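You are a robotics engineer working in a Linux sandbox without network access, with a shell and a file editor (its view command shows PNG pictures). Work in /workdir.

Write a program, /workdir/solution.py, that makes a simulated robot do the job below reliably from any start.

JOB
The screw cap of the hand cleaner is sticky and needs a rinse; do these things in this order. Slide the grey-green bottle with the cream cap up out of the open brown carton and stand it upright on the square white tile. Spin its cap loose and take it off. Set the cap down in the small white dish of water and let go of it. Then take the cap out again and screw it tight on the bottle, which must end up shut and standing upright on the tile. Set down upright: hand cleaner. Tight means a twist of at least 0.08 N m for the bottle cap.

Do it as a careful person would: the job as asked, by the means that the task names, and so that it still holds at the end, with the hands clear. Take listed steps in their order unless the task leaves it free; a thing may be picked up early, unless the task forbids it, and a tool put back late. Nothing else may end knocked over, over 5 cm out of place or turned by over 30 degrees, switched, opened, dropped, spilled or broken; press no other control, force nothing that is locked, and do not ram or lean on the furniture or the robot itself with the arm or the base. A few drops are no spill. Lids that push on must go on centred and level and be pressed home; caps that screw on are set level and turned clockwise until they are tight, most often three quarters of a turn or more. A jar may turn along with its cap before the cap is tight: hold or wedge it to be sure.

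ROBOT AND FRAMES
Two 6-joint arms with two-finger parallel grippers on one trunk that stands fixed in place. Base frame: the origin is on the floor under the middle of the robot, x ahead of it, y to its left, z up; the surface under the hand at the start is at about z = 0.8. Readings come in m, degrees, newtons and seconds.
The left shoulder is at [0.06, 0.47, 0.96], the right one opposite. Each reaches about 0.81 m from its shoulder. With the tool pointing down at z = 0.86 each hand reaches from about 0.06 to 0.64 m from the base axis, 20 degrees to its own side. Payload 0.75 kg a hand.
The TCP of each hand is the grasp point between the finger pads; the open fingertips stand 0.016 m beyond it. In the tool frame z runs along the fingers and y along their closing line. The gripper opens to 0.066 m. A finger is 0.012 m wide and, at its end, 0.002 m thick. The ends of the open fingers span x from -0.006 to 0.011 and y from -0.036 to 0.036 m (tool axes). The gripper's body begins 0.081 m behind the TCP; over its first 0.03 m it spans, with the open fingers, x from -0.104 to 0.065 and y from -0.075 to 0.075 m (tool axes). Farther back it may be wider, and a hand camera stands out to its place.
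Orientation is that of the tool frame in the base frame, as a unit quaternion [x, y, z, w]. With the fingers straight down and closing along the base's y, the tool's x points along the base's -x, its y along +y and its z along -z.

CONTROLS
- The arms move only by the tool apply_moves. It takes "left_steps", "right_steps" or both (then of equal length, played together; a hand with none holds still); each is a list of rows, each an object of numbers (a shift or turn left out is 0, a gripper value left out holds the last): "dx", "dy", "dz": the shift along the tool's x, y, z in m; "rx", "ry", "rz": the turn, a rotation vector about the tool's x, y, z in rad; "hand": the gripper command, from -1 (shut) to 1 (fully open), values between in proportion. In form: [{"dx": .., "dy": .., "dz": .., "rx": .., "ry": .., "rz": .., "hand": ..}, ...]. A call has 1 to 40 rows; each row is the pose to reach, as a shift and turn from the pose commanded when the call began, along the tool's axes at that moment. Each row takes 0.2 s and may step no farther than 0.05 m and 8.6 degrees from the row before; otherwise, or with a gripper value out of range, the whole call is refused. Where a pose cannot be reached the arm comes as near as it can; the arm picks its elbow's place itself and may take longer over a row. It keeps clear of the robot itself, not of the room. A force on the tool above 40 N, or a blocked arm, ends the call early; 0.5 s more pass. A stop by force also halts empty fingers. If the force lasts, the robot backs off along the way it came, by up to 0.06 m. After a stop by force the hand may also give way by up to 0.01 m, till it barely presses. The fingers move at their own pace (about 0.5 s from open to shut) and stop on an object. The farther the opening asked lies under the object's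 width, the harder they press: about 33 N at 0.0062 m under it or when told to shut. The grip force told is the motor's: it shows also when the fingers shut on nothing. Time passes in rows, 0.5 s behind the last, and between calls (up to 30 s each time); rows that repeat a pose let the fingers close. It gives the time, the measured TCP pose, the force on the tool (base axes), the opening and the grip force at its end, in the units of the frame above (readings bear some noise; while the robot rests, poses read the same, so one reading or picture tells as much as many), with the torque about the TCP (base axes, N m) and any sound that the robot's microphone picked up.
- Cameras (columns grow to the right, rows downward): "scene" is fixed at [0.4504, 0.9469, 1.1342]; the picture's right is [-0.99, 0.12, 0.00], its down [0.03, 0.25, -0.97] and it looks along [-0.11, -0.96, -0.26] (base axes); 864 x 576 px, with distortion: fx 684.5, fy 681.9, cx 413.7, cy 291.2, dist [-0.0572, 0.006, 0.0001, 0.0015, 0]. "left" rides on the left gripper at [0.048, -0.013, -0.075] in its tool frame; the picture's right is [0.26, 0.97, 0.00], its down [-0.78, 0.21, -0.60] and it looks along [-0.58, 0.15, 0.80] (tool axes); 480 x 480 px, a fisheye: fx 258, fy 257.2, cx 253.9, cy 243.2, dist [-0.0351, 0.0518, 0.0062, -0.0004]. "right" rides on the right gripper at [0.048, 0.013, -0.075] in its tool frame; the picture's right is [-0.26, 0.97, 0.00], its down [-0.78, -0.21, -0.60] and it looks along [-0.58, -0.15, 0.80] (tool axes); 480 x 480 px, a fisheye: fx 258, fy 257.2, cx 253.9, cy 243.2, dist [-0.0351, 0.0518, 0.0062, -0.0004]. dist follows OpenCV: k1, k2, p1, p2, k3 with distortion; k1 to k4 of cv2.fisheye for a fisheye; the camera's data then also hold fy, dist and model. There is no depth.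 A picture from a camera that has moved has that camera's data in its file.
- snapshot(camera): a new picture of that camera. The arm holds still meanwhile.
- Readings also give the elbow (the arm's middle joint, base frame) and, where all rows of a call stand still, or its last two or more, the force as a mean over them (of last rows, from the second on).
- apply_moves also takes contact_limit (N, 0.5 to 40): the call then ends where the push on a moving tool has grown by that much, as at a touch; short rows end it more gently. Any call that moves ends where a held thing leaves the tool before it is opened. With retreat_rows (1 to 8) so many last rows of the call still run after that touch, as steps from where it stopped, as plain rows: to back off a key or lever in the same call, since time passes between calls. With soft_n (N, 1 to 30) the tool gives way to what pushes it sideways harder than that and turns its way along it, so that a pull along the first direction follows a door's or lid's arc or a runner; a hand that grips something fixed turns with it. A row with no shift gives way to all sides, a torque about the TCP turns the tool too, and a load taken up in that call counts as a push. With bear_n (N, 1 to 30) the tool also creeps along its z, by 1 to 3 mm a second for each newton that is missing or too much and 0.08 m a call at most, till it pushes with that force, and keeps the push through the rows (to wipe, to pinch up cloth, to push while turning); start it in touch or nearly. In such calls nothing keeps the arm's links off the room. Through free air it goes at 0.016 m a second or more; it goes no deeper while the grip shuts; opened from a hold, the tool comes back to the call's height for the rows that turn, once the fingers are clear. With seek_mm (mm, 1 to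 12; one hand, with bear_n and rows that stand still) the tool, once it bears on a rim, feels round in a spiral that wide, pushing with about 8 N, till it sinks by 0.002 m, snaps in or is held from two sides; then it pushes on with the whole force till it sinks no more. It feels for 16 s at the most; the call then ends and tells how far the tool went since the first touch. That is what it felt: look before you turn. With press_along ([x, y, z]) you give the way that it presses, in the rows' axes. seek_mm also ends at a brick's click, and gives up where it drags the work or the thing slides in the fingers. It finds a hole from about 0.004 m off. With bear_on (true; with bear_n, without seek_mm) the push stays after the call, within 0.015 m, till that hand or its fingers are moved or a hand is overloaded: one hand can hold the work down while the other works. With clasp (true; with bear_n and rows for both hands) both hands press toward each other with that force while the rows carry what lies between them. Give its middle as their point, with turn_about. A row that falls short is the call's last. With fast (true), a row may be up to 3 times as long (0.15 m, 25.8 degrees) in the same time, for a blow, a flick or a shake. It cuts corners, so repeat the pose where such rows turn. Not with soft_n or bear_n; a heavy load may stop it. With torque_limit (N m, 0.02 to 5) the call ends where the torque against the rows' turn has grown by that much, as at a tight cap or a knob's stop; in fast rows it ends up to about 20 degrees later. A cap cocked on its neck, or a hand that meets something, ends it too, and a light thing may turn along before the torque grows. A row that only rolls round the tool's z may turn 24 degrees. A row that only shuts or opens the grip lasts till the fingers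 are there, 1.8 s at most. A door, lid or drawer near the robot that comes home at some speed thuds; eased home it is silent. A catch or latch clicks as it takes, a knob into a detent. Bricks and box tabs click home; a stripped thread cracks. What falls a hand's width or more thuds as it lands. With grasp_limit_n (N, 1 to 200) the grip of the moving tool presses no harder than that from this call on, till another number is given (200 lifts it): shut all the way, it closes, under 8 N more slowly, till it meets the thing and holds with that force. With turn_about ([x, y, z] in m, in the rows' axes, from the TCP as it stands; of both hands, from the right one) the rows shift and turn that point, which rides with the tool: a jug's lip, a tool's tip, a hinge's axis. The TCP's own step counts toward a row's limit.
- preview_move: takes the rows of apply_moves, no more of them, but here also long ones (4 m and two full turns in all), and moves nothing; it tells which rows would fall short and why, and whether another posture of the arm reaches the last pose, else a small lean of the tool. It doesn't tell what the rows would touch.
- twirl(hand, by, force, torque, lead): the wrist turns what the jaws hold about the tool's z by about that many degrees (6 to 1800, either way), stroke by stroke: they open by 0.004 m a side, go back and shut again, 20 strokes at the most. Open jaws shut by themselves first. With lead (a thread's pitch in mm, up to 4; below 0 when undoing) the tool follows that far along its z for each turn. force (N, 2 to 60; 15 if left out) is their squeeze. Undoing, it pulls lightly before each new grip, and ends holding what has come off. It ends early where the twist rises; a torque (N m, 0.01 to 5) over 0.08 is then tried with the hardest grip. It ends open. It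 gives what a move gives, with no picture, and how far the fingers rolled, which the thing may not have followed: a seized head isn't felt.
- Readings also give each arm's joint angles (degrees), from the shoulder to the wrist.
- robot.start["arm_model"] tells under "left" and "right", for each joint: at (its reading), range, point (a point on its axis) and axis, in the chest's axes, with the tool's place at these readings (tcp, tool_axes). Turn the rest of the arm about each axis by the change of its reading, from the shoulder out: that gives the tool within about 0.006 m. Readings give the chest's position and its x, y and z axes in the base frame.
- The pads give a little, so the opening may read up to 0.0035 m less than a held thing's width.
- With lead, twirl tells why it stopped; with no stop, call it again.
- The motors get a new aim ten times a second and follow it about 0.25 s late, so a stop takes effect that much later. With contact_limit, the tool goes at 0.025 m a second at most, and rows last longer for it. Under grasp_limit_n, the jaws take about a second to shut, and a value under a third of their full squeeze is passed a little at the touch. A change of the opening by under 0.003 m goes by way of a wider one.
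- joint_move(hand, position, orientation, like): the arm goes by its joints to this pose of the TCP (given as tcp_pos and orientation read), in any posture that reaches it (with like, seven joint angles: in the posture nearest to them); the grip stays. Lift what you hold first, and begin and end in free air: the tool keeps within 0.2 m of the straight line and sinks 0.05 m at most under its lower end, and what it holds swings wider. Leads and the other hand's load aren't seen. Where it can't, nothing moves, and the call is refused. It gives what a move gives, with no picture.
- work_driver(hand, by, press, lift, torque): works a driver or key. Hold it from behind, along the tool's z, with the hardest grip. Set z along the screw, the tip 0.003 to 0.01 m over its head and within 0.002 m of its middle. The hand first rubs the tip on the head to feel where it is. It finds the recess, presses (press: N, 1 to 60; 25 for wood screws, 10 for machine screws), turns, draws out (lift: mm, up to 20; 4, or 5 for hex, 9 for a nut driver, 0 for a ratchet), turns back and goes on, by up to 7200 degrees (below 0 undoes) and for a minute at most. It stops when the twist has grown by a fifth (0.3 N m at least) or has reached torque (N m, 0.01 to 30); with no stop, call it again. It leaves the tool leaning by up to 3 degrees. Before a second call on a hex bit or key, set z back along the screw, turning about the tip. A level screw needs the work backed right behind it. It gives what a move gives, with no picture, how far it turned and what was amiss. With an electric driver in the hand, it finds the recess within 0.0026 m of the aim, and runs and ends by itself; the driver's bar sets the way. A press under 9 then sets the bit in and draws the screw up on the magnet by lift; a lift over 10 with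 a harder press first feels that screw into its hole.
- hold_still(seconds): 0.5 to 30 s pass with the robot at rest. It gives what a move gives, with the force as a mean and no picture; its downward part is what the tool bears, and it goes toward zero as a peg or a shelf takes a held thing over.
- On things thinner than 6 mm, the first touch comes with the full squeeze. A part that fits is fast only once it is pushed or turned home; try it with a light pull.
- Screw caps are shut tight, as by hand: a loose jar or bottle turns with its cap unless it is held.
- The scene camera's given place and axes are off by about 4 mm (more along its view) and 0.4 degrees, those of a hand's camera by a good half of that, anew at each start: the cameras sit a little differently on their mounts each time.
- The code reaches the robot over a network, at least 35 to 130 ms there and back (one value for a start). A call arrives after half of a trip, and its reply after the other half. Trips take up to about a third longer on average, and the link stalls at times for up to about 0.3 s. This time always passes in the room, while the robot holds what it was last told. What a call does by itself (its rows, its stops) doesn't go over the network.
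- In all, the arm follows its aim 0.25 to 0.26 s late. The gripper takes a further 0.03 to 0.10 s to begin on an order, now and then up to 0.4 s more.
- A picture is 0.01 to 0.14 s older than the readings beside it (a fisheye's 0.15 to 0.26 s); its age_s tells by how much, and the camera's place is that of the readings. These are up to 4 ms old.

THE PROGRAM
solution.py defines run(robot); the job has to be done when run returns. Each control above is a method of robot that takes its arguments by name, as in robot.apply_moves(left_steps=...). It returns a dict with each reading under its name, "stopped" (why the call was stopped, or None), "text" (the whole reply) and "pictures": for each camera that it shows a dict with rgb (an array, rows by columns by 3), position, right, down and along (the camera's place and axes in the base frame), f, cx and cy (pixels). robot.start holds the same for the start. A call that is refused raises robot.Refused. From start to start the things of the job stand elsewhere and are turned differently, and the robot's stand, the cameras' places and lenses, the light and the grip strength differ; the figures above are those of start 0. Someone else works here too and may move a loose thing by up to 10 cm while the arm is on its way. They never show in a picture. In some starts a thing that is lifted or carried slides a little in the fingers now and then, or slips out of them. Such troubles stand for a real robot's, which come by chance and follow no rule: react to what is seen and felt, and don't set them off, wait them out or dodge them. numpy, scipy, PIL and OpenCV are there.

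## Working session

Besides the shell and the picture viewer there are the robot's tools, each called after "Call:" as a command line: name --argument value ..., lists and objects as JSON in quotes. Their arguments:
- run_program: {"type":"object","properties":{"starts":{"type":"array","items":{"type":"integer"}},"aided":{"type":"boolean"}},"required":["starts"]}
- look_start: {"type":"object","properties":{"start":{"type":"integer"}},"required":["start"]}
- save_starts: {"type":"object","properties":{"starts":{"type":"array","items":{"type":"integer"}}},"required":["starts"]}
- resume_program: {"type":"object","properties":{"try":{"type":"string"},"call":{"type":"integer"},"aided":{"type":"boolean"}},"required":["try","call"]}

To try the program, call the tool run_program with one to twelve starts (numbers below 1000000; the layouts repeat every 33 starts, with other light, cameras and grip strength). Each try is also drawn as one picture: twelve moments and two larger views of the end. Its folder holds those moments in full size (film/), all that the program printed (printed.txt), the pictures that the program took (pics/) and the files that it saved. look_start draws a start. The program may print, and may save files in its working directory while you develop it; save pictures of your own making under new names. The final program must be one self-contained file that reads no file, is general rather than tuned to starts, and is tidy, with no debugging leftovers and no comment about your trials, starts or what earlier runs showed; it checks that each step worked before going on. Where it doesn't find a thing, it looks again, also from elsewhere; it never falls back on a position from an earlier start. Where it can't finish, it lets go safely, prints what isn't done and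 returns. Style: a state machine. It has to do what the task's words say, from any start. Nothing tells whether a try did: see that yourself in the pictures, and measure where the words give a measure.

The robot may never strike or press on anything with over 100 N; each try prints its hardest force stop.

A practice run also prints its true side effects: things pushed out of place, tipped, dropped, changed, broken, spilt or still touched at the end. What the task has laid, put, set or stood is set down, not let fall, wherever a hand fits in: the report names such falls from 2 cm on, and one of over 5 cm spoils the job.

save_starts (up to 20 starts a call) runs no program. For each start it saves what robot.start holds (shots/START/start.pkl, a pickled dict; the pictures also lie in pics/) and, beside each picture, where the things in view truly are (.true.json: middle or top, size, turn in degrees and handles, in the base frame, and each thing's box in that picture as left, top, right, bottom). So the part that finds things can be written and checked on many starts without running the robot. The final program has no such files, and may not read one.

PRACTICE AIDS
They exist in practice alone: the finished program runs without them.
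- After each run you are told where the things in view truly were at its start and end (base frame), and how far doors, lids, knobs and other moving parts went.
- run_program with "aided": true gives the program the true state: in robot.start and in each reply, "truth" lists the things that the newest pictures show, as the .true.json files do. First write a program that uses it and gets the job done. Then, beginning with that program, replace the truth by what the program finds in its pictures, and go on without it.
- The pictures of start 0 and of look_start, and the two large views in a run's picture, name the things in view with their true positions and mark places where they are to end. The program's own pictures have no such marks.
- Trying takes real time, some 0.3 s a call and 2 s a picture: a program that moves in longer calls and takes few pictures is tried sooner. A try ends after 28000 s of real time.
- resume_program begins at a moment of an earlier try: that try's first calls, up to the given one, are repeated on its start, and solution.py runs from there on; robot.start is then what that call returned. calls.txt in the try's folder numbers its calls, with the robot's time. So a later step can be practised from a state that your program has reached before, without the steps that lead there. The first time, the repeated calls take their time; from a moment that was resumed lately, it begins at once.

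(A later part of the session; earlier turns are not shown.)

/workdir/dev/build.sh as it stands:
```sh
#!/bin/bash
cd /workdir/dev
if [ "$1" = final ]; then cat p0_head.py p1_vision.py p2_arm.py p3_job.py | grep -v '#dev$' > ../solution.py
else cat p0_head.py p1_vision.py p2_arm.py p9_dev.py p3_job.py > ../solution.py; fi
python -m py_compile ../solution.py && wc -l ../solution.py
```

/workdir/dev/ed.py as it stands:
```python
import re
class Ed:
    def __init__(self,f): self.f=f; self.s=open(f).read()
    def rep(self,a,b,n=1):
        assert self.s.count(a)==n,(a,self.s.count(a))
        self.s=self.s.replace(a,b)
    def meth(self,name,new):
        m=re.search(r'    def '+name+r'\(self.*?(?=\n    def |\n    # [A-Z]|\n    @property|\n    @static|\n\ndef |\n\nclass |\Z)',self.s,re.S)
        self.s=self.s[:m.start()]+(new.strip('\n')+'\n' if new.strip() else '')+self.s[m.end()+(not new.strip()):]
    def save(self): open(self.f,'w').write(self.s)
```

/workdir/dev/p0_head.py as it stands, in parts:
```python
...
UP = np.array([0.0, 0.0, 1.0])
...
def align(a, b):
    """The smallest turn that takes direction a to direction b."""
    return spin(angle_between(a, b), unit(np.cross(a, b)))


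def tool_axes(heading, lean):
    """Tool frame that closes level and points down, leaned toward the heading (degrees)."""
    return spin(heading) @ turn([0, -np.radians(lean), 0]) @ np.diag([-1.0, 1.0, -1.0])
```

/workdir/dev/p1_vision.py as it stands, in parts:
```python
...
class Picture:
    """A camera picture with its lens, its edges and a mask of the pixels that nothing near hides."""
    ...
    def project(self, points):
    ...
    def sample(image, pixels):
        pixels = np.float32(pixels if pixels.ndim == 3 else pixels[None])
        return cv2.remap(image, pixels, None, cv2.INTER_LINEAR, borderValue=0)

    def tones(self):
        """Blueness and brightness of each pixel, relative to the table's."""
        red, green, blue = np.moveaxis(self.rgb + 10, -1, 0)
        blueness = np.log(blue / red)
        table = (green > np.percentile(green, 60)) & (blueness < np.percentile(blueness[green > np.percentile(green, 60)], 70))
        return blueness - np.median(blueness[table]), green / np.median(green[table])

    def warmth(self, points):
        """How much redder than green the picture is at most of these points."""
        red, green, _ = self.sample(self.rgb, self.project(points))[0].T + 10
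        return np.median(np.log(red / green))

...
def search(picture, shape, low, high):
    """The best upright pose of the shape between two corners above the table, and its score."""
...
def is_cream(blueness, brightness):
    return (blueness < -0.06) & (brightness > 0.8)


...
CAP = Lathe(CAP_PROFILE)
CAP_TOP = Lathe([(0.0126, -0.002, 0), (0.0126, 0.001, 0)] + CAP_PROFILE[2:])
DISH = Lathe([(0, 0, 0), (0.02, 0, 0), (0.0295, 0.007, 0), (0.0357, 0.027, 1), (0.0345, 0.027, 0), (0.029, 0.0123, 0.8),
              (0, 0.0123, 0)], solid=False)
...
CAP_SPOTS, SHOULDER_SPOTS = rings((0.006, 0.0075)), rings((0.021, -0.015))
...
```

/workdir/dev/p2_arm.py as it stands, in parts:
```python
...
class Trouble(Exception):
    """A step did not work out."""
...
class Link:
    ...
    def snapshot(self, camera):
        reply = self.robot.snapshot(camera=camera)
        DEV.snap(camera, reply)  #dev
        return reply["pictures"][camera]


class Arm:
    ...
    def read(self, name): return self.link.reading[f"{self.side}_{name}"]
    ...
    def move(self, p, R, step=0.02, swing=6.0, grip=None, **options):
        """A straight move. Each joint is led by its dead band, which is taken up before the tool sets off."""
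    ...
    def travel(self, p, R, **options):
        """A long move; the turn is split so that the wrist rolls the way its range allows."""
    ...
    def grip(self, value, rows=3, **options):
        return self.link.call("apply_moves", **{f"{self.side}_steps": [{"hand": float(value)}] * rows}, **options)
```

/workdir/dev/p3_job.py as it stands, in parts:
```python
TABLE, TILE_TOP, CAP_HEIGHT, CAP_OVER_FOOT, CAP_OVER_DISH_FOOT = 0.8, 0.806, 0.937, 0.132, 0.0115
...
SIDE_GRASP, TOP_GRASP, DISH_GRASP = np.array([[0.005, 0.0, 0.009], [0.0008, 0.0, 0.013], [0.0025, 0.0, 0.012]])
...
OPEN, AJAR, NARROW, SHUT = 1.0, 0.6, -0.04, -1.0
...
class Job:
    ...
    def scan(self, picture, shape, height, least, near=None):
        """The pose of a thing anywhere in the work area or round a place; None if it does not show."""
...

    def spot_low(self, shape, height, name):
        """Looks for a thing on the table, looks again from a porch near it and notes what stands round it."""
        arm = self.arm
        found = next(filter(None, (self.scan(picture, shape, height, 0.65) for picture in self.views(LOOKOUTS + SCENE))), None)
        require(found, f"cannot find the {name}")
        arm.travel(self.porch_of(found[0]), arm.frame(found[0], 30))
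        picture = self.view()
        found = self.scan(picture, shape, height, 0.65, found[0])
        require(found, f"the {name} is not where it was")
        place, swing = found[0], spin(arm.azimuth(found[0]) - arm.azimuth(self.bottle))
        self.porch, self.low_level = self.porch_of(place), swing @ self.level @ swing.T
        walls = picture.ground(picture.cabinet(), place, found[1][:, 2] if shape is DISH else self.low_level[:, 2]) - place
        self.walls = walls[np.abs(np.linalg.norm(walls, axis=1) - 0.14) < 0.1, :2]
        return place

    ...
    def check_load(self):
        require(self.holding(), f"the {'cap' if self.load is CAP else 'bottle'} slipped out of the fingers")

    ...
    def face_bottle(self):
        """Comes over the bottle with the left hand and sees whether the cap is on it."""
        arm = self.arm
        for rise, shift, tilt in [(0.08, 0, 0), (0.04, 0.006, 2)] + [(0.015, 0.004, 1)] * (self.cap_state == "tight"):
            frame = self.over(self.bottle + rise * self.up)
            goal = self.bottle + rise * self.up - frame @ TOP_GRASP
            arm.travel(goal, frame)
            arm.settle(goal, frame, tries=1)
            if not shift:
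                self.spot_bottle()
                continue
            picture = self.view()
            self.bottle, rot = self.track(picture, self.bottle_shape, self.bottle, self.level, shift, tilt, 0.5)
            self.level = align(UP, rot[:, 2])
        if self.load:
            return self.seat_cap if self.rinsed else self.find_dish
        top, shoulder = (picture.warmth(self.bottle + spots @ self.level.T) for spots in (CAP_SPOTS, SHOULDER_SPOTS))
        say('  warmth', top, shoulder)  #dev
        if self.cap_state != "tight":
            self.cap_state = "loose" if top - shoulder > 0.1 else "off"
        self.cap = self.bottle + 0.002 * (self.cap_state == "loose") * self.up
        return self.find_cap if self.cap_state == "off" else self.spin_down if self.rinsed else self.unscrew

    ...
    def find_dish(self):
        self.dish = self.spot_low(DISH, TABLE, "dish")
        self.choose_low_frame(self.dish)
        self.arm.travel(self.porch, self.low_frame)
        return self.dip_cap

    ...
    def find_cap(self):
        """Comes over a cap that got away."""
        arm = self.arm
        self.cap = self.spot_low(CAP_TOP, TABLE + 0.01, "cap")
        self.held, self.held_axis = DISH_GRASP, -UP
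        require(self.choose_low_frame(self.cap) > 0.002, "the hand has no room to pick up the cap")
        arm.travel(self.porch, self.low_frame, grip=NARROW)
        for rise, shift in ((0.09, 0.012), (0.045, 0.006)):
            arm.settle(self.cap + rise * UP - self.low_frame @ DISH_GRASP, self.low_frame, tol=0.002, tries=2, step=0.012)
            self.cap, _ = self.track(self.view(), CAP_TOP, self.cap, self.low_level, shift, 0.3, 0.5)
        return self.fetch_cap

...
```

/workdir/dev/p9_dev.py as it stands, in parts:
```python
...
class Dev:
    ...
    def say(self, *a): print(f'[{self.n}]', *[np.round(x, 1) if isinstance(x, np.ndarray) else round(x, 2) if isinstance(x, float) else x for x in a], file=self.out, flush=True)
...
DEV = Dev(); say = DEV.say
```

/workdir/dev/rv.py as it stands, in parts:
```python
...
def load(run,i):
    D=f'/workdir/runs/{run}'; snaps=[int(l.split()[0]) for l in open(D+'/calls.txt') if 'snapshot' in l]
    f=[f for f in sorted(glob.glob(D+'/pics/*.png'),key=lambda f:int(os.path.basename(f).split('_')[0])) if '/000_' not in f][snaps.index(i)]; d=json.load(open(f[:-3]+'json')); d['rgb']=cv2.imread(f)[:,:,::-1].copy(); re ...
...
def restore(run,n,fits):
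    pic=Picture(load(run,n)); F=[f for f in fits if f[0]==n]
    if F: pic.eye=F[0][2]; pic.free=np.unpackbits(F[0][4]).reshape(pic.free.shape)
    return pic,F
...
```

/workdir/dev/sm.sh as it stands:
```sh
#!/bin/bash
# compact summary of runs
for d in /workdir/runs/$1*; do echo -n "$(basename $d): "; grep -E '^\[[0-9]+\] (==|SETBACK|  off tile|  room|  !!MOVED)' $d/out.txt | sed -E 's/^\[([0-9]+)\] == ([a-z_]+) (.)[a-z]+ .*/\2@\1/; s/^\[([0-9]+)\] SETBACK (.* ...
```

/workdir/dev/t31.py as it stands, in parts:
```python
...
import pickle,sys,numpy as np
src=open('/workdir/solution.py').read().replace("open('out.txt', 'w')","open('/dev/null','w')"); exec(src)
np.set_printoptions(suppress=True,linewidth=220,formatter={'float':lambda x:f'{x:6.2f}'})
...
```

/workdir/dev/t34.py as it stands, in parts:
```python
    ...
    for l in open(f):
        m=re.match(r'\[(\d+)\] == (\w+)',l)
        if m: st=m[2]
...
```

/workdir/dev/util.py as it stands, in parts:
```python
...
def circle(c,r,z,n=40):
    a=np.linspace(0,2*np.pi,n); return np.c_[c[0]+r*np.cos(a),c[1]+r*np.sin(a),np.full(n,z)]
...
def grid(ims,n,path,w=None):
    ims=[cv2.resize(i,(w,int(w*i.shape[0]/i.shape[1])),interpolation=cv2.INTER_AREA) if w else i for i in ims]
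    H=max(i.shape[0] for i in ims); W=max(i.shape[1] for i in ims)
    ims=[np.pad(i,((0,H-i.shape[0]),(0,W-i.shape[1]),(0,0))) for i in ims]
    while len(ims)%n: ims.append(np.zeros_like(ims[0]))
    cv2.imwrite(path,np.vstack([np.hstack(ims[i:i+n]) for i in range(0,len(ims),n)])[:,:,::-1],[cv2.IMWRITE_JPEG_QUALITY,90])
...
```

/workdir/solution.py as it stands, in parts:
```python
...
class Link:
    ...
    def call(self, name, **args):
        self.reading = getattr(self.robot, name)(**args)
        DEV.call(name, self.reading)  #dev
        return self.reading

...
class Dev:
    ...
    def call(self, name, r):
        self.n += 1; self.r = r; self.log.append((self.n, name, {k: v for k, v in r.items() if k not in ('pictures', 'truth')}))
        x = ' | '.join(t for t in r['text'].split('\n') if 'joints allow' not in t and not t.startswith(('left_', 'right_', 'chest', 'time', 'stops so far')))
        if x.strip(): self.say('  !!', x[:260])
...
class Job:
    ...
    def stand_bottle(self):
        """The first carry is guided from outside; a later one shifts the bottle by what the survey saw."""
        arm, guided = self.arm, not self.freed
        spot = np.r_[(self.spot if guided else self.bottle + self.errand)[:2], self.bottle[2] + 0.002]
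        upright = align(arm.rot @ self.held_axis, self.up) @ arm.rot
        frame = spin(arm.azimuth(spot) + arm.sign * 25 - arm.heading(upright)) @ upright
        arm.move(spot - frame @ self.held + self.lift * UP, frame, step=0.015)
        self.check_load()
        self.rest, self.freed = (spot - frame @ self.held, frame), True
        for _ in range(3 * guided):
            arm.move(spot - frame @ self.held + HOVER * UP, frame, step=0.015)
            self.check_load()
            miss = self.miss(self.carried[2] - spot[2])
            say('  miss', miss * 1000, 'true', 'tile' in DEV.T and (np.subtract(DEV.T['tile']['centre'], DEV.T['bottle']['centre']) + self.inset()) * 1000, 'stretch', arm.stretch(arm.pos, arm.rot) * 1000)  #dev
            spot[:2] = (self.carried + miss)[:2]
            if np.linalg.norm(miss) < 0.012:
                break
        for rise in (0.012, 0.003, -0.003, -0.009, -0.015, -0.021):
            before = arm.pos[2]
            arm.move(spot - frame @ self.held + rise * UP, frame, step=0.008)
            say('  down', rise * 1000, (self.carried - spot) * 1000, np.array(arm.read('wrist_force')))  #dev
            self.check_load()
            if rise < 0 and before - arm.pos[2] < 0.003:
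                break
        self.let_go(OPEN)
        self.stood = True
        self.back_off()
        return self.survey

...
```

```bash
cd /workdir/dev; ./sm.sh 030; grep -B5 -A3 SETBACK /workdir/runs/030_start40101/out.txt | cut -c1-200; grep -h ' miss ' /workdir/runs/030*/out.txt | cut -c1-100 | head -30
```

```text
030_start40101:  survey@0 (153:146 [ -39. -187.]) pickB@3 liftB@18 **the arm was stopped @20** recover@22 survey@23 (149:144 [ -38. -186.]) pickB@25 liftB@40 standB@43 survey@53 (27:29 [-32. 12.]) 
030_start40102:  survey@0 (143:143 [ 71. -183.]) pickB@3 liftB@18 standB@21 survey@36 (4:4 [-1. 5.]) 
030_start40103:  survey@0 (177:176 [ -21. -181.]) pickB@3 liftB@18 standB@21 survey@33 (22:24 [-17. 21.]) 
030_start40104:  survey@0 (209:205 [ 85. -207.]) pickB@3 liftB@18 standB@21 survey@35 (17:16 [ -3. -16.]) 
030_start40105:  survey@0 (171:171 [ -48. -202.]) pickB@3 liftB@16 standB@19 survey@31 (30:32 [-38. 9.]) 
030_start40106:  survey@0 (239:188 [ -32. -185.]) pickB@3 liftB@21 standB@24 survey@36 (18:20 [-19. 11.]) 
030_start40107:  survey@0 (164:166 [ 77. -186.]) pickB@3 liftB@15 standB@18 survey@30 (24:25 [-20. 27.]) 
030_start40108:  survey@0 (175:169 [ 33. -168.]) pickB@3 liftB@16 standB@19 survey@30 (30:28 [-28. 27.]) 
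030_start40109:  survey@0 (183:179 [ -24. -182.]) pickB@3 liftB@20 standB@23 survey@35 (20:22 [-13. 27.]) 
030_start40110:  survey@0 (191:190 [ 11. -191.]) pickB@3 liftB@17 standB@20 survey@33 (11:13 [-9. 14.]) 
030_start40111:  survey@0 (145:143 [ -45. -183.]) pickB@3 liftB@18 standB@21 survey@37 (27:28 [-36. 10.]) 
030_start40112:  survey@0 (178:176 [ 128. -192.]) pickB@3 liftB@17 standB@20 survey@31 (4:5 [-1. 5.]) 
[12]   see BOTTLE 0.72 [497 -64 935] tilt [-0.3  0.2] hand [ 4.2 -0.7 21.8] B[495 -62 869] y66 t0 C[495 -62 936] y66 t0
[17]   see BOTTLE 0.73 [497 -64 935] tilt [-0.2  0.2] hand [5.  0.8 9.3] B[495 -62 869] y66 t0 C[495 -62 936] y66 t0
[18] == lift_bottle left 36.6
[19]   lift 23.5 [-0.9  1.2 21.5] 523.3
[20]   !! stopped in row 9 (left hand): the held thing left the tool; the commanded pose is now the measured one
[20] SETBACK the arm was stopped 
[22] B[496 -61 869] y73 t0 C[496 -61 936] y73 t0
[22] == recover left 41.0
[23] == survey left 42.7
[47]   miss [ 1.5 -0.1  0. ] true [   0.4   -3.  -101. ] stretch 411.95
[25]   miss [-15.7  12.9   0. ] true [-14.   9. -91.] stretch 531.22
[27]   miss [  9.9 -15.3   0. ] true [  3.  -3. -89.] stretch 535.61
[29]   miss [-8.9 15.   0. ] true [ -7.  11. -94.] stretch 527.27
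[24]   miss [-40.9  -4.9   0. ] true [ -37.5   -6.4 -104. ] stretch 429.45
[27]   miss [ 0.5 -9.5  0. ] true [  5.1  -4.2 -95. ] stretch 407.98
[25]   miss [-17.7 -29.    0. ] true [  -9.  -17. -113.] stretch 329.47
[27]   miss [ 0.5 -6.2  0. ] true [  11.    7. -103.] stretch 341.25
[22]   miss [-3.6 12.3 -0. ] true [   8.8   19.7 -114. ] stretch 415.09
[24]   miss [ 1.6 -3.2  0. ] true [ 12.6   5.  -99. ] stretch 404.22
[28]   miss [-12. -28.  -0.] true [ -12.3  -34.2 -102. ] stretch 415.85
[30]   miss [ 3.  -5.5 -0. ] true [  1.9  -8.  -93. ] stretch 423.76
[22]   miss [-11.1  11.9   0. ] true [-11.    8.2 -99. ] stretch 515.38
[24]   miss [1.7 1.  0. ] true [  2.1  -3.2 -95. ] stretch 521.16
[24]   miss [-6.4  2.5  0. ] true [ -5.2   0.7 -99. ] stretch 532.14
[26]   miss [-16.3   9.7   0. ] true [ -14.   10. -104.] stretch 422.16
[29]   miss [ 2.6 -5.9  0. ] true [  3.6  -2.8 -93. ] stretch 404.59
[24]   miss [17.2 -8.8  0. ] true [  16.7  -12.  -102. ] stretch 375.99
[27]   miss [0. 0. 0.] true [  0.7  -7.  -90. ] stretch 392.25
[24]   miss [-27.4  -2.1   0. ] true [ -19.    -1.3 -107. ] stretch 432.04
[28]   miss [12.8 -3.8 -0. ] true [  7.4  -4.9 -97. ] stretch 413.91
[30]   miss [-10.   -3.3   0. ] true [ -4.    0.5 -96. ] stretch 424.02
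[24]   miss [-0.2  6.5  0. ] true [   0.    3. -101.] stretch 521.18
```

```bash
cd /workdir/dev && cat rv.py; ls /workdir/runs/029_start14/pics | head -8; cat common.py | head -30
```

```text
import sys,os
from util import *
src=''.join(open(f'/workdir/dev/{f}').read() for f in ('p0_head.py','p1_vision.py')); exec(src)
def load(run,i):
    D=f'/workdir/runs/{run}'; snaps=[int(l.split()[0]) for l in open(D+'/calls.txt') if 'snapshot' in l]
    f=[f for f in sorted(glob.glob(D+'/pics/*.png'),key=lambda f:int(os.path.basename(f).split('_')[0])) if '/000_' not in f][snaps.index(i)]; d=json.load(open(f[:-3]+'json')); d['rgb']=cv2.imread(f)[:,:,::-1].copy(); return d
def draw(pic,items,label='',zoom=1.3,W=480):
    uv=[pic.project(sh.outline((pic.eye-p)@R)[0]@R.T+p) for sh,p,R in items]
    if uv and zoom: a=np.vstack(uv); c=(a.min(0)+a.max(0))/2; size=int(max(np.ptp(a,axis=0).max()*zoom,140))
    else: c=np.array(pic.free.shape[::-1])/2; size=pic.free.shape[1]
    S=W/size; M=np.array([[S,0,W/2-S*c[0]],[0,S,W/2-S*c[1]]]); rgb=pic.data['rgb'].copy(); rgb[...,2]=np.where(pic.free==0,np.minimum(255,rgb[...,2].astype(int)+30),rgb[...,2])
    im=cv2.warpAffine(rgb,M,(W,W),flags=cv2.INTER_CUBIC)
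    for u,col in zip(uv,[(255,0,0),(0,255,255),(255,0,255),(0,0,255)]):
        for q in u@M[:,:2].T+M[:,2]: cv2.circle(im,(int(round(q[0])),int(round(q[1]))),1,col,-1)
    cv2.putText(im,label,(5,20),0,0.6,(0,255,0),2); return im
def restore(run,n,fits):
    pic=Picture(load(run,n)); F=[f for f in fits if f[0]==n]
    if F: pic.eye=F[0][2]; pic.free=np.unpackbits(F[0][4]).reshape(pic.free.shape)
    return pic,F
if __name__=='__main__':
    ims=[]
    for a in sys.argv[1:]:
        if '_' in a: run=a; log,fits=pickle.load(open(f'/workdir/runs/{run}/log.pkl','rb')); continue
        n=int(a.rstrip('w')); pic,F=restore(run,n,fits)
        ims.append(draw(pic,[(globals()[f[1]],f[5],f[6]) for f in F if f[1]],f'{n} '+' '.join(f'{f[7]:.2f}' for f in F),0 if a[-1]=='w' else 1.3))
    grid(ims,4,'/workdir/v/a.jpg')
000_left.json
000_left.png
000_right.json
000_right.png
000_scene.json
000_scene.png
004_right.json
004_right.png
def state(k, tag, cam='scene'):
    k.snap(cam); b, c = thing(k.shot, 'hand cleaner bottle'), thing(k.shot, 'bottle cap')
    f = lambda t: None if t is None else (t['centre'], t['yaw'], t['tilt'])
    say(f'   [{len(k.log)-1}] {tag}: bottle', f(b), 'cap', f(c))
    return b, c
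def extra(k):
    say('   >>', ' | '.join(l for l in k.reading['text'].split('\n') if not l.startswith(('left_', 'right_', 'chest', 'time'))))
UP = np.array([0, 0, 1.0])
```

```bash
cd /workdir/dev && cat > t35.py <<'E'
from rv import *
np.set_printoptions(suppress=True,precision=2,linewidth=200)
on,off,cream=[],[],[]
for D in sorted(glob.glob('/workdir/runs/02[5789]*')):
    run=os.path.basename(D); log,fits=pickle.load(open(D+'/log.pkl','rb')); txt=open(D+'/out.txt').read()
    import re
    at=lambda s:[int(x) for x in re.findall(r'\[(\d+)\] == '+s,txt)]
    def w(f):
        pic,_=restore(run,f[0],fits); L=align(UP,f[6][:,2]); return np.subtract(*(pic.warmth(f[5]+s@L.T) for s in (CAP_SPOTS,SHOULDER_SPOTS)))
    u=at('unscrew')[0]; F=[f for f in fits if f[0]<=u and f[1]=='BOTTLE']; on.append(w(F[-2]))
    s=at('seat_cap')[0]; F=[f for f in fits if f[0]<=s and f[1]=='BODY']; off.append(w(F[-1]))
    f=[f for f in fits if f[1]=='CAP_TOP'][0]; pic,_=restore(run,f[0],fits); b,l=pic.tones(); px=pic.project(f[5]+CAP_SPOTS@f[6].T)
    cream.append([np.median(pic.sample(np.float32(x),px)) for x in (b,l)])
print(np.sort(on)); print(np.sort(off)); c=np.array(cream); print(np.sort(c[:,0])); print(np.sort(c[:,1]))
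E
python t35.py
```

```text
[0.09 0.09 0.09 0.1  0.1  0.1  0.1  0.1  0.1  0.1  0.1  0.1  0.1  0.1  0.1  0.1  0.1  0.1  0.1  0.1  0.11 0.11 0.11 0.11 0.11 0.11 0.11 0.11 0.11 0.11 0.11 0.11 0.11 0.11 0.11 0.11 0.11 0.12]
[-0.01  0.    0.    0.    0.01  0.04  0.05  0.05  0.07  0.07  0.08  0.08  0.09  0.09  0.09  0.09  0.09  0.09  0.09  0.1   0.1   0.1   0.1   0.1   0.1   0.1   0.11  0.11  0.11  0.11  0.11  0.11  0.11
  0.12  0.12  0.12  0.12  0.12]
[-0.26 -0.25 -0.25 -0.25 -0.25 -0.25 -0.24 -0.24 -0.24 -0.24 -0.24 -0.24 -0.24 -0.24 -0.24 -0.23 -0.23 -0.23 -0.23 -0.23 -0.23 -0.22 -0.22 -0.22 -0.22 -0.22 -0.21 -0.21 -0.21 -0.21 -0.2  -0.19 -0.17
 -0.17 -0.16 -0.13 -0.11 -0.08]
[0.73 0.74 0.75 0.75 0.76 0.76 0.76 0.76 0.77 0.79 0.79 0.79 0.79 0.81 0.81 0.82 0.83 0.84 0.84 0.84 0.85 0.85 0.85 0.85 0.86 0.88 0.89 0.91 0.92 0.93 0.93 0.93 0.97 0.98 0.99 1.02 1.02 1.1 ]
```

```bash
cd /workdir/dev && sed -i 's/top - shoulder > 0.1 /top - shoulder > 0.05 /' p3_job.py && sed -i 's/(blueness < -0.06) & (brightness > 0.8)/(blueness < -0.06) \& (brightness > 0.68)/' p1_vision.py && cat > exp2.txt <<'E'
job.cap_state = 'off'; job.load = CAP; job.held = TOP_GRASP; job.held_axis = -UP
def exp():
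    job.arm.travel(np.array([0.36, 0.27, 1.0]), tool_axes(-30, 0))
    job.arm.move(np.array([0.36, 0.27, 0.85]), job.arm.rot); job.arm.grip(NARROW); job.arm.grip(SHUT)
    job.link.snapshot('scene'); say(DEV.state())
    job.check_load()
state = exp
E
./mk_resume.sh 029_start26 109 "$(cat exp2.txt)"
```

```text
(no output)
```

Call:
resume_program --try "029_start26" --call 109 --aided true

```text
start 26: the program ran to its end; ended at 469 s after 168 calls; force stops 0; side effects: none; picture: runs/031_start26/film.png
truly, at the start (base frame, m): hand cleaner bottle middle [0.495, -0.062, 0.869], turned 66.0 degrees; baking tile top [0.403, 0.126, 0.805], turned -73.0 degrees; bottle cap middle [0.495, -0.062, 0.936], turned 66.0 degrees; mixing dish top [0.434, 0.319, 0.804], turned -149.0 degrees; baking tile middle [0.403, 0.126, 0.803], turned -73.0 degrees; mixing dish middle [0.434, 0.319, 0.813], turned -149.0 degrees; open carton middle [0.5, -0.07, 0.842], turned 90.0 degrees
truly, at the end (base frame, m): hand cleaner bottle middle [0.394, 0.12, 0.871], turned 86.0 degrees; baking tile top [0.403, 0.126, 0.805], turned -73.0 degrees; bottle cap middle [0.355, 0.277, 0.807], turned -138.0 degrees; mixing dish top [0.434, 0.319, 0.804], turned -149.0 degrees; mixing dish middle [0.434, 0.319, 0.813], turned -149.0 degrees; baking tile middle [0.403, 0.126, 0.803], turned -73.0 degrees; open carton middle [0.5, -0.07, 0.842], turned 90.0 degrees
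Setback: the cap slipped out of the fingers.
Setback: the cap is not where it was.
Setback: the cap is not where it was.
Setback: the cap is not where it was.
Setback: the cap is not where it was.
Setback: the cap is not where it was.
Setback: the cap is not where it was.
Setback: the cap is not where it was.
Setback: the cap is not where it was.
Not done: rinsing the cap, shutting the bottle.
```

```bash
cd /workdir/dev && sed -n 1,32p /workdir/runs/031_start26/out.txt | cut -c1-200; grep -n snapshot /workdir/runs/031_start26/calls.txt | head -0; head -3 /workdir/runs/031_start26/calls.txt | cut -c1-150;  ls /workdir/runs/031_start26/pics | head -30
```

```text
[0] == exp left 209.2
[5] B[394 120 871] y86 t0 C[355 277 807] y-138 t0
[5] SETBACK the cap slipped out of the fingers 
[7] B[394 120 871] y86 t0 C[355 277 807] y-138 t0
[7] == recover left 218.5
[10] == survey left 224.9
[12]   scan WHOLE_BODY 0.85 [393 104 935] tilt [ 0.5 -1.2] hand [-87.2 -99.6 293.1] B[394 120 871] y86 t0 C[355 277 807] y-138 t0
[12]   scan TILE 0.91 [402 119 812] tilt [-0. -2.] hand [-24.  -84.7 398.8] [0.403, 0.126, 0.803]
[12]   off tile 10.04 [-8.5 -7.2  0. ] true 10 [-9. -6.]
[12] == face_bottle left 227.1
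[15]   scan BODY 0.88 [393 116 937] tilt [-2.3  0.8] hand [10.4  8.1 87.2] B[394 120 871] y86 t0 C[355 277 807] y-138 t0
[18]   see BODY 0.86 [392 116 938] tilt [-1.5  0.6] hand [ 0.3 -0.8 51.7] B[394 120 871] y86 t0 C[355 277 807] y-138 t0
[18]   warmth 0.07974152 0.06794677
[18] == find_cap left 240.4
[20]   scan CAP_TOP 0.23 [414  23 799] tilt [-1.  -2.2] hand [  11.1 -221.9  320.4] B[394 120 871] y86 t0 C[355 277 807] y-138 t0
[22]   scan CAP_TOP 0.45 [ 694 -172  832] tilt [6.7 2. ] hand [-350.6 -146.4  389.9] B[394 120 871] y86 t0 C[355 277 807] y-138 t0
[24]   scan CAP_TOP 0.32 [404  43 827] tilt [-1.4 -5.1] hand [  34.6 -332.9  238.2] B[394 120 871] y86 t0 C[355 277 807] y-138 t0
[25]   scan CAP_TOP 0.78 [352 285 805] tilt [-0.  -1.6] hand [ 48.6 -84.6 254.2] B[394 120 871] y86 t0 C[355 277 807] y-138 t0
[27]   scan CAP_TOP nothing
[27] SETBACK the cap is not where it was 
[29] B[394 120 871] y86 t0 C[355 277 807] y-138 t0
[29] == recover left 254.0
[30] == survey left 255.8
[32]   scan WHOLE_BODY 0.84 [393 105 935] tilt [ 0.4 -1.4] hand [-89.8 -96.1 290.8] B[394 120 871] y86 t0 C[355 277 807] y-138 t0
[32]   scan TILE 0.91 [402 119 812] tilt [ 0.1 -2. ] hand [-27.2 -79.4 397.1] [0.403, 0.126, 0.803]
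[32]   off tile 9.75 [-8.2 -7.2  0. ] true 10 [-9. -6.]
[32] == face_bottle left 258.4
[35]   scan BODY 0.87 [392 115 937] tilt [-2.   0.7] hand [ 9.1  8.6 89.8] B[394 120 871] y86 t0 C[355 277 807] y-138 t0
[38]   see BODY 0.85 [392 116 938] tilt [-1.5  0.6] hand [ 0.6 -0.2 53.8] B[394 120 871] y86 t0 C[355 277 807] y-138 t0
[38]   warmth 0.08327875 0.072581224
[38] == find_cap left 270.9
[40]   scan CAP_TOP 0.22 [408  34 812] tilt [ 0.4 -3.6] hand [  17.8 -212.2  304.4] B[394 120 871] y86 t0 C[355 277 807] y-138 t0
1 5.2 s apply_moves
2 8.7 s apply_moves
3 8.8 s snapshot
144_scene.json
144_scene.png
145_scene.json
145_scene.png
146_left.json
146_left.png
151_left.json
151_left.png
155_left.json
155_left.png
158_left.json
158_left.png
160_left.json
160_left.png
162_left.json
162_left.png
165_left.json
165_left.png
166_scene.json
166_scene.png
168_left.json
168_left.png
169_scene.json
169_scene.png
170_left.json
170_left.png
173_left.json
173_left.png
176_left.json
176_left.png
```

```bash
cd /workdir/dev && cat > t36.py <<'E'
from rv import *
ims=[]
for n in (160,162,165,168):
    f=f'/workdir/runs/031_start26/pics/{n}_left.png'; d=json.load(open(f[:-3]+'json')); d['rgb']=cv2.imread(f)[:,:,::-1].copy(); p=Picture(d)
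    b,l=p.tones(); px=p.project(np.array([[0.355,0.277,0.814]]))[0]; im=d['rgb'].copy(); m=is_cream(b,l); im[m]=im[m]*[1,0.5,1]; ims+= [im]
    x,y=px.astype(int); print(px, b[y-12:y+13:4,x].round(2), l[y-12:y+13:4,x].round(2)); cv2.circle(im,(x,y),25,(0,255,0),1)
grid(ims,4,'/workdir/v/a.jpg')
E
python t36.py
```

```text
[288.58202039  51.21283561] [-0.12  0.13  0.16  0.13  0.07 -0.04 -0.03] [0.87 1.25 1.27 1.25 1.23 0.92 0.95]
[374.43466171  60.45042158] [-0.01 -0.06  0.13  0.17  0.13  0.05 -0.01] [1.02 0.99 1.26 1.27 1.27 1.16 1.07]
[186.13029585  68.50120528] [ 0.04  0.14  0.12 -0.   -0.06 -0.02 -0.02] [1.22 1.29 1.28 1.21 0.85 0.97 0.99]
[249.32072876 110.07398951] [-0.29 -0.24  0.09  0.11  0.08  0.02 -0.01] [0.52 0.78 1.23 1.25 1.23 1.09 1.  ]
```

View /workdir/v/a.jpg

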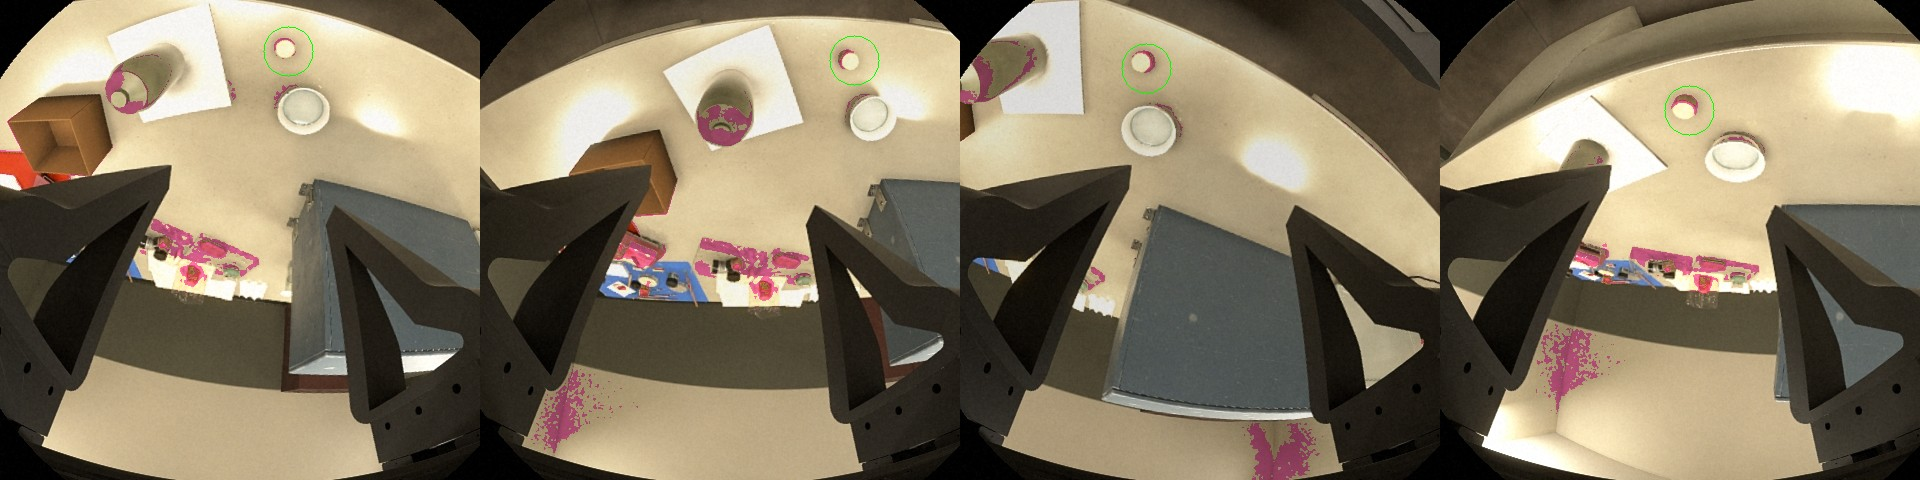

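```bash
cd /workdir/dev && python - <<'E'
from ed import Ed
e=Ed('p1_vision.py')
e.rep("    return (blueness < -0.06) & (brightness > 0.68)","    return (blueness < -0.06) & (brightness > 0.68) | (brightness > 1.05)")
e.save()
E
cat > t37.py <<'E'
from rv import *
import re,time
from multiprocessing import Pool
np.set_printoptions(suppress=True,precision=3,linewidth=200)
def one(a):
    if isinstance(a,int):
        f=f'/workdir/runs/031_start26/pics/{a}_left.png'; d=json.load(open(f[:-3]+'json')); d['rgb']=cv2.imread(f)[:,:,::-1].copy(); p=Picture(d)
    else:
        log,fits=pickle.load(open(f'/workdir/runs/{a}/log.pkl','rb')); n=[f for f in fits if f[1]=='DISH'][0][0]; p,_=restore(a,n,fits)
    t=time.process_time(); r=search(p,CAP_TOP,(0.28,-0.28,0.81),(0.7,0.56)); return a,r[0],round(r[2],2),round(time.process_time()-t,1)
with Pool(6) as P:
    for r in P.map(one,[160,162,165,168]+[os.path.basename(d) for d in sorted(glob.glob('/workdir/runs/02[89]*'))]): print(*r)
E
OMP_NUM_THREADS=1 python t37.py
```

```text
160 [0.356 0.272 0.789] 0.94 1.2
162 [0.362 0.279 0.783] 0.92 1.2
165 [0.354 0.264 0.792] 0.93 1.1
168 [0.365 0.263 0.791] 0.91 1.2
028_start100 None 0 1.2
028_start1000 [0.585 0.104 0.819] 0.47 1.2
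028_start20053 [ 0.555 -0.017  0.795] 0.69 1.3
028_start2026 [0.544 0.038 0.827] 0.53 1.2
028_start33 [ 0.561 -0.179  0.833] 0.61 1.3
028_start330030 [0.495 0.07  0.828] 0.45 1.3
028_start3314 [ 0.562 -0.207  0.823] 0.61 1.2
028_start334 [0.518 0.049 0.803] 0.55 1.3
028_start5002 [ 0.59  -0.22   0.832] 0.69 1.3
028_start66027 None 0 1.2
028_start700001 [0.396 0.031 0.816] 0.8 1.2
028_start9921 None 0 1.1
029_start14 [0.574 0.13  0.803] 0.54 1.2
029_start26 [0.477 0.068 0.796] 0.56 1.1
029_start5002 [ 0.591 -0.216  0.835] 0.33 1.2
029_start7 [0.42  0.439 0.832] 0.54 1.1
```

```bash
cd /workdir/dev && python - <<'E'
from ed import Ed
e=Ed('p3_job.py')
e.rep("def spot_low(self, shape, height, name):","def spot_low(self, shape, height, least, name):")
e.rep("self.scan(picture, shape, height, 0.65) for","self.scan(picture, shape, height, least) for")
e.rep("self.scan(picture, shape, height, 0.65, found[0])","self.scan(picture, shape, height, least, found[0])")
e.rep('self.spot_low(DISH, TABLE, "dish")','self.spot_low(DISH, TABLE, 0.65, "dish")')
e.rep('self.spot_low(CAP_TOP, TABLE + 0.01, "cap")','self.spot_low(CAP_TOP, TABLE + 0.01, 0.82, "cap")')
e.save()
E
./mk_resume.sh 029_start26 109 "$(cat exp2.txt)"
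```

```text
(no output)
```

Call:
resume_program --try "029_start26" --call 109 --aided true

```text
start 26: the program ran to its end; ended at 474 s after 155 calls; force stops 0; side effects: none; picture: runs/032_start26/film.png
truly, at the start (base frame, m): hand cleaner bottle middle [0.495, -0.062, 0.869], turned 66.0 degrees; baking tile top [0.403, 0.126, 0.805], turned -73.0 degrees; bottle cap middle [0.495, -0.062, 0.936], turned 66.0 degrees; mixing dish top [0.434, 0.319, 0.804], turned -149.0 degrees; baking tile middle [0.403, 0.126, 0.803], turned -73.0 degrees; mixing dish middle [0.434, 0.319, 0.813], turned -149.0 degrees; open carton middle [0.5, -0.07, 0.842], turned 90.0 degrees
truly, at the end (base frame, m): hand cleaner bottle middle [0.393, 0.124, 0.871], turned -61.0 degrees; baking tile top [0.403, 0.126, 0.805], turned -74.0 degrees; bottle cap middle [0.393, 0.124, 0.938], turned 63.0 degrees; mixing dish top [0.434, 0.319, 0.804], turned -149.0 degrees; mixing dish middle [0.434, 0.319, 0.813], turned -149.0 degrees; open carton middle [0.5, -0.07, 0.842], turned 90.0 degrees; baking tile middle [0.403, 0.126, 0.803], turned -74.0 degrees
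Setback: the cap slipped out of the fingers.
The cap is rinsed and tight, and the bottle stands on the tile.
```

```bash
cd /workdir/dev && ./sm.sh 032; sed -n '/== find_cap/,/== seat_cap/p' /workdir/runs/032_start26/out.txt | cut -c1-170 | head -50
```

```text
032_start26: exp@0 **the cap slipped out of the fingers @5** recover@7 survey@10 (10:10 [-9. -6.]) faceB@12 findC@18 room(0, 0)30 fetchC@27 find_dish@34 room(0, 0)30 dipC@39 fetchC@52 faceB@64 seatC@70 spin_down@88 tighten@130 survey@153 (10:10 [-10. -2.]) 
[18] == find_cap left 240.0
[20]   scan CAP_TOP 0.93 [363 269 782] tilt [-0.2 -1.2] hand [ 99.   15.5 306.6] B[394 120 871] y86 t0 C[358 274 807] y-137 t0
[22]   scan CAP_TOP 0.9 [368 262 796] tilt [ 1.1 -4.5] hand [ 20.2  -8.8 230.6] B[394 120 871] y86 t0 C[358 274 807] y-137 t0
[22]   room (0, 0) 30.0 86 slant 1.15
[25]   see CAP_TOP 0.92 [358 269 804] tilt [-1.1  0.2] hand [13.4  1.2 92.6] B[394 120 871] y86 t0 C[358 274 807] y-137 t0
[27]   see CAP_TOP 0.92 [358 270 806] tilt [-1.1  0.2] hand [ 5.3  0.9 55.9] B[394 120 871] y86 t0 C[358 274 807] y-137 t0
[27] == fetch_cap left 255.0
[29]   see CAP_TOP 0.79 [358 270 806] tilt [-1.1  0.2] hand [ 2.5  0.8 33.5] B[394 120 871] y86 t0 C[358 274 807] y-137 t0
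[31]   see CAP_TOP 0.65 [358 271 807] tilt [-1.1  0.2] hand [ 2.4  0.4 10. ] B[394 120 871] y86 t0 C[358 274 807] y-137 t0
[34] == find_dish left 266.7
[36]   scan DISH 0.92 [435 310 802] tilt [ 0.8 -1.5] hand [ 27.9  60.6 304.8] [0.434, 0.319, 0.813]
[38]   scan DISH 0.92 [435 315 804] tilt [-0.1 -2.6] hand [ 26.7   5.6 218.3] [0.434, 0.319, 0.813]
[38]   room (0, 0) 30.0 296 slant 1.18
[39] == dip_cap left 276.8
[41]   see DISH 0.92 [434 315 800] tilt [-1.2 -0.2] hand [ 3.6 -1.2 99.1] [0.434, 0.319, 0.813]
[44]   see DISH 0.86 [433 316 800] tilt [-1.4 -0.4] hand [ 2.4  1.3 55.5] [0.434, 0.319, 0.813]
[48]   see DISH 0.75 [433 317 800] tilt [-1.   0.2] hand [ 3.   0.2 31.6] [0.434, 0.319, 0.813]
[49]   dipped [ 0.7 -0.7 10.9] [ 3.6 -1.   5.7] 23.3
[52]   see CAP_TOP 0.87 [433 315 811] tilt [-1.1  0. ] hand [ 0.8 -0.7 49.1] B[394 120 871] y86 t0 C[433 318 811] y-126 t0
[52] == fetch_cap left 295.1
[56]   see CAP_TOP 0.83 [433 315 811] tilt [-1.2  0. ] hand [ 2.6  0.7 34.3] B[394 120 871] y86 t0 C[433 318 811] y-126 t0
[58]   see CAP_TOP 0.77 [433 316 811] tilt [-1.2  0. ] hand [ 4.9  1.1 12.6] B[394 120 871] y86 t0 C[433 318 811] y-126 t0
[61]   see CAP_TOP 0.76 [433 316 811] tilt [-1.2  0. ] hand [ 1.  -0.9 11.1] B[394 120 871] y86 t0 C[433 318 811] y-126 t0
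[64] == face_bottle left 313.2
[67]   scan BODY 0.85 [392 115 937] tilt [-1.6  0.5] hand [-0.8 -1.3 93.4] B[394 120 871] y86 t0 C[ 394  120 1020] y-149 t1
[70]   see BODY 0.84 [392 116 938] tilt [-1.4  0.6] hand [ 0.4  2.  51.2] B[394 120 871] y86 t0 C[392 118 978] y-149 t1
[70] == seat_cap left 322.5
```

```bash
cd /workdir/dev && grep -n -A14 '== seat_cap' /workdir/runs/029_start26/out.txt | cut -c1-150; cat > exp3.txt <<'E'
job.cap_state = 'off'; job.load = CAP; job.held = TOP_GRASP; job.held_axis = -UP; job.rinsed = True
def exp():
    job.arm.grip(NARROW); job.arm.grip(NARROW)
    job.link.snapshot('scene'); say(DEV.state())
    raise Trouble('test drop')
state = exp
E
./mk_resume.sh 029_start26 147 "$(cat exp3.txt)"
```

```text
118:[140] == seat_cap left 258.0
119-[141]   slant 2.44 stretch 521.69
120-[145]   see CAP 0.69 [392 115 965] tilt [-1.4  0.8] hand [ 2.6 -0.5 10.7] B[394 120 871] y86 t0 C[394 118 965] y-152 t1
121-[145]   see BODY 0.81 [392 116 938] tilt [-1.4  0.8] hand [ 3.7  1.2 37. ] B[394 120 871] y86 t0 C[394 118 965] y-152 t1
122-[145]   gap [-1.1 -1.4 26.4]
123-[149]   see CAP 0.7 [393 116 955] tilt [-1.4  0.8] hand [ 2.2 -0.4 10.9] B[394 120 871] y86 t0 C[395 119 955] y-151 t1
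124-[149]   see BODY 0.81 [393 116 938] tilt [-1.4  0.8] hand [ 3.4 -0.3 28. ] B[394 120 871] y86 t0 C[395 119 955] y-151 t1
125-[149]   gap [ 0.3 -0.5 17.1]
126-[152]   see CAP 0.71 [393 116 948] tilt [-1.4  0.8] hand [ 2.2 -0.4 10.7] B[394 120 871] y86 t0 C[395 120 948] y-151 t1
127-[152]   see BODY 0.8 [392 116 939] tilt [-1.4  0.8] hand [ 3.1 -0.4 20.2] B[394 120 871] y86 t0 C[395 120 948] y-151 t1
128-[152]   gap [ 0.3 -0.4  9.6]
129-[154]   see CAP 0.69 [393 116 942] tilt [-1.4  0.8] hand [ 2.2 -0.6 11. ] B[395 119 871] y87 t0 C[395 119 942] y-151 t2
130-[154]   see BODY 0.72 [394 115 938] tilt [-1.4  0.8] hand [ 2.1 -0.4 15. ] B[395 119 871] y87 t0 C[395 119 942] y-151 t2
131-[154]   gap [-0.3  0.1  3.9]
132-[157] == spin_down left 279.5
```

Call:
resume_program --try "029_start26" --call 147 --aided true

```text
start 26: the program ran to its end; ended at 419 s after 84 calls; force stops 0; side effects: none; picture: runs/033_start26/film.png
truly, at the start (base frame, m): hand cleaner bottle middle [0.495, -0.062, 0.869], turned 66.0 degrees; baking tile top [0.403, 0.126, 0.805], turned -73.0 degrees; bottle cap middle [0.495, -0.062, 0.936], turned 66.0 degrees; mixing dish top [0.434, 0.319, 0.804], turned -149.0 degrees; baking tile middle [0.403, 0.126, 0.803], turned -73.0 degrees; mixing dish middle [0.434, 0.319, 0.813], turned -149.0 degrees; open carton middle [0.5, -0.07, 0.842], turned 90.0 degrees
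truly, at the end (base frame, m): hand cleaner bottle middle [0.393, 0.124, 0.871], turned -7.0 degrees; baking tile top [0.403, 0.126, 0.805], turned -74.0 degrees; bottle cap middle [0.393, 0.124, 0.938], turned 100.0 degrees; mixing dish top [0.434, 0.319, 0.804], turned -149.0 degrees; mixing dish middle [0.434, 0.319, 0.813], turned -149.0 degrees; open carton middle [0.5, -0.07, 0.842], turned 90.0 degrees; baking tile middle [0.403, 0.126, 0.803], turned -74.0 degrees
Setback: test drop.
The cap is rinsed and tight, and the bottle stands on the tile.
```

```bash
cd /workdir/dev && ./sm.sh 033; head -24 /workdir/runs/033_start26/out.txt | cut -c1-170
```

```text
033_start26: exp@0 **test drop @3** recover@5 survey@8 (10:10 [-9. -6.]) faceB@10 spin_down@15 tighten@68 survey@82 (10:10 [-10. -2.]) 
[0] == exp left 267.9
[3] B[394 120 871] y86 t0 C[394 120 941] y-151 t0
[3] SETBACK test drop 
[5] B[394 120 871] y86 t0 C[394 120 941] y-151 t0
[5] == recover left 270.6
[8] == survey left 277.0
[10]   scan WHOLE_BODY 0.8 [395 101 931] tilt [ 1.  -1.1] hand [-82.8 -96.3 309. ] B[394 120 871] y86 t0 C[394 120 941] y-151 t0
[10]   scan TILE 0.91 [402 120 813] tilt [ 0.3 -1.2] hand [-15.9 -78.6 406.7] [0.403, 0.126, 0.803]
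[10]   off tile 10.36 [-9.1 -6.4  0. ] true 10 [-9. -6.]
[10] == face_bottle left 279.8
[12]   scan BODY 0.88 [392 116 937] tilt [-2.3  0.4] hand [13.9  5.4 93. ] B[394 120 871] y86 t0 C[394 120 941] y-151 t0
[15]   see BODY 0.84 [392 116 938] tilt [-1.4  0.4] hand [ 1.3  0.1 53.2] B[394 120 871] y86 t0 C[394 120 941] y-151 t0
[15]   warmth 0.18800111 0.088974014
[15] == spin_down left 291.3
[18]   see BOTTLE 0.78 [392 116 938] tilt [-0.7  0.4] hand [ 1.6  0.2 13.4] B[394 120 871] y86 t0 C[394 120 941] y-151 t0
[18]   see CAP 0.8 [391 117 941] tilt [-0.7  0.4] hand [ 1.7  0.1 10.9] B[394 120 871] y86 t0 C[394 120 941] y-151 t0
[18]   see BODY 0.78 [392 116 938] tilt [-0.7  0.4] hand [ 1.6  0.1 13.7] B[394 120 871] y86 t0 C[394 120 941] y-151 t0
[18]   gap [-0.1  0.1  2.8]
[22]   see BOTTLE 0.76 [392 116 938] tilt [-1.   0.3] hand [ 1.7 -0.3 18.2] B[394 120 871] y86 t0 C[394 120 941] y-151 t0
[22]   see CAP 0.78 [392 116 940] tilt [-1.   0.3] hand [ 1.7 -0.4 15.4] B[394 120 871] y86 t0 C[394 120 941] y-151 t0
[22]   see BODY 0.75 [392 116 938] tilt [-1.   0.3] hand [ 1.7 -0.3 18.1] B[394 120 871] y86 t0 C[394 120 941] y-151 t0
[22]   gap [ 0.  -0.   2.7]
[25]   see BOTTLE 0.77 [392 117 938] tilt [-1.   0.3] hand [ 0.7  0.5 14.9] B[394 120 871] y86 t0 C[394 120 941] y-151 t0
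[25]   see CAP 0.81 [392 117 941] tilt [-1.   0.3] hand [ 0.8  0.5 12. ] B[394 120 871] y86 t0 C[394 120 941] y-151 t0
```

```bash
cd /workdir/dev && ./build.sh && python - <<'E'
s=open('/workdir/solution.py').read()
s=s.replace("""        arm.move(spot - frame @ self.held + self.lift * UP, frame, step=0.015)
""","""        f = [0.25, 0.35, 0.45, 0.55, 0.7, 1.0][int(arm.link.robot.start['right_tcp_pos'][0] * 1e4) % 6]; say('frac', f)
        arm.move(arm.pos + f * (spot - frame @ self.held + self.lift * UP - arm.pos), arm.rot, step=0.015); arm.grip(0.2); self.link.call('hold_still', seconds=4); self.link.snapshot('scene'); say(DEV.state()); print(f, DEV.state()); return None
""")
open('/workdir/solution.py','w').write(s)
E
```

```text
1120 ../solution.py
```

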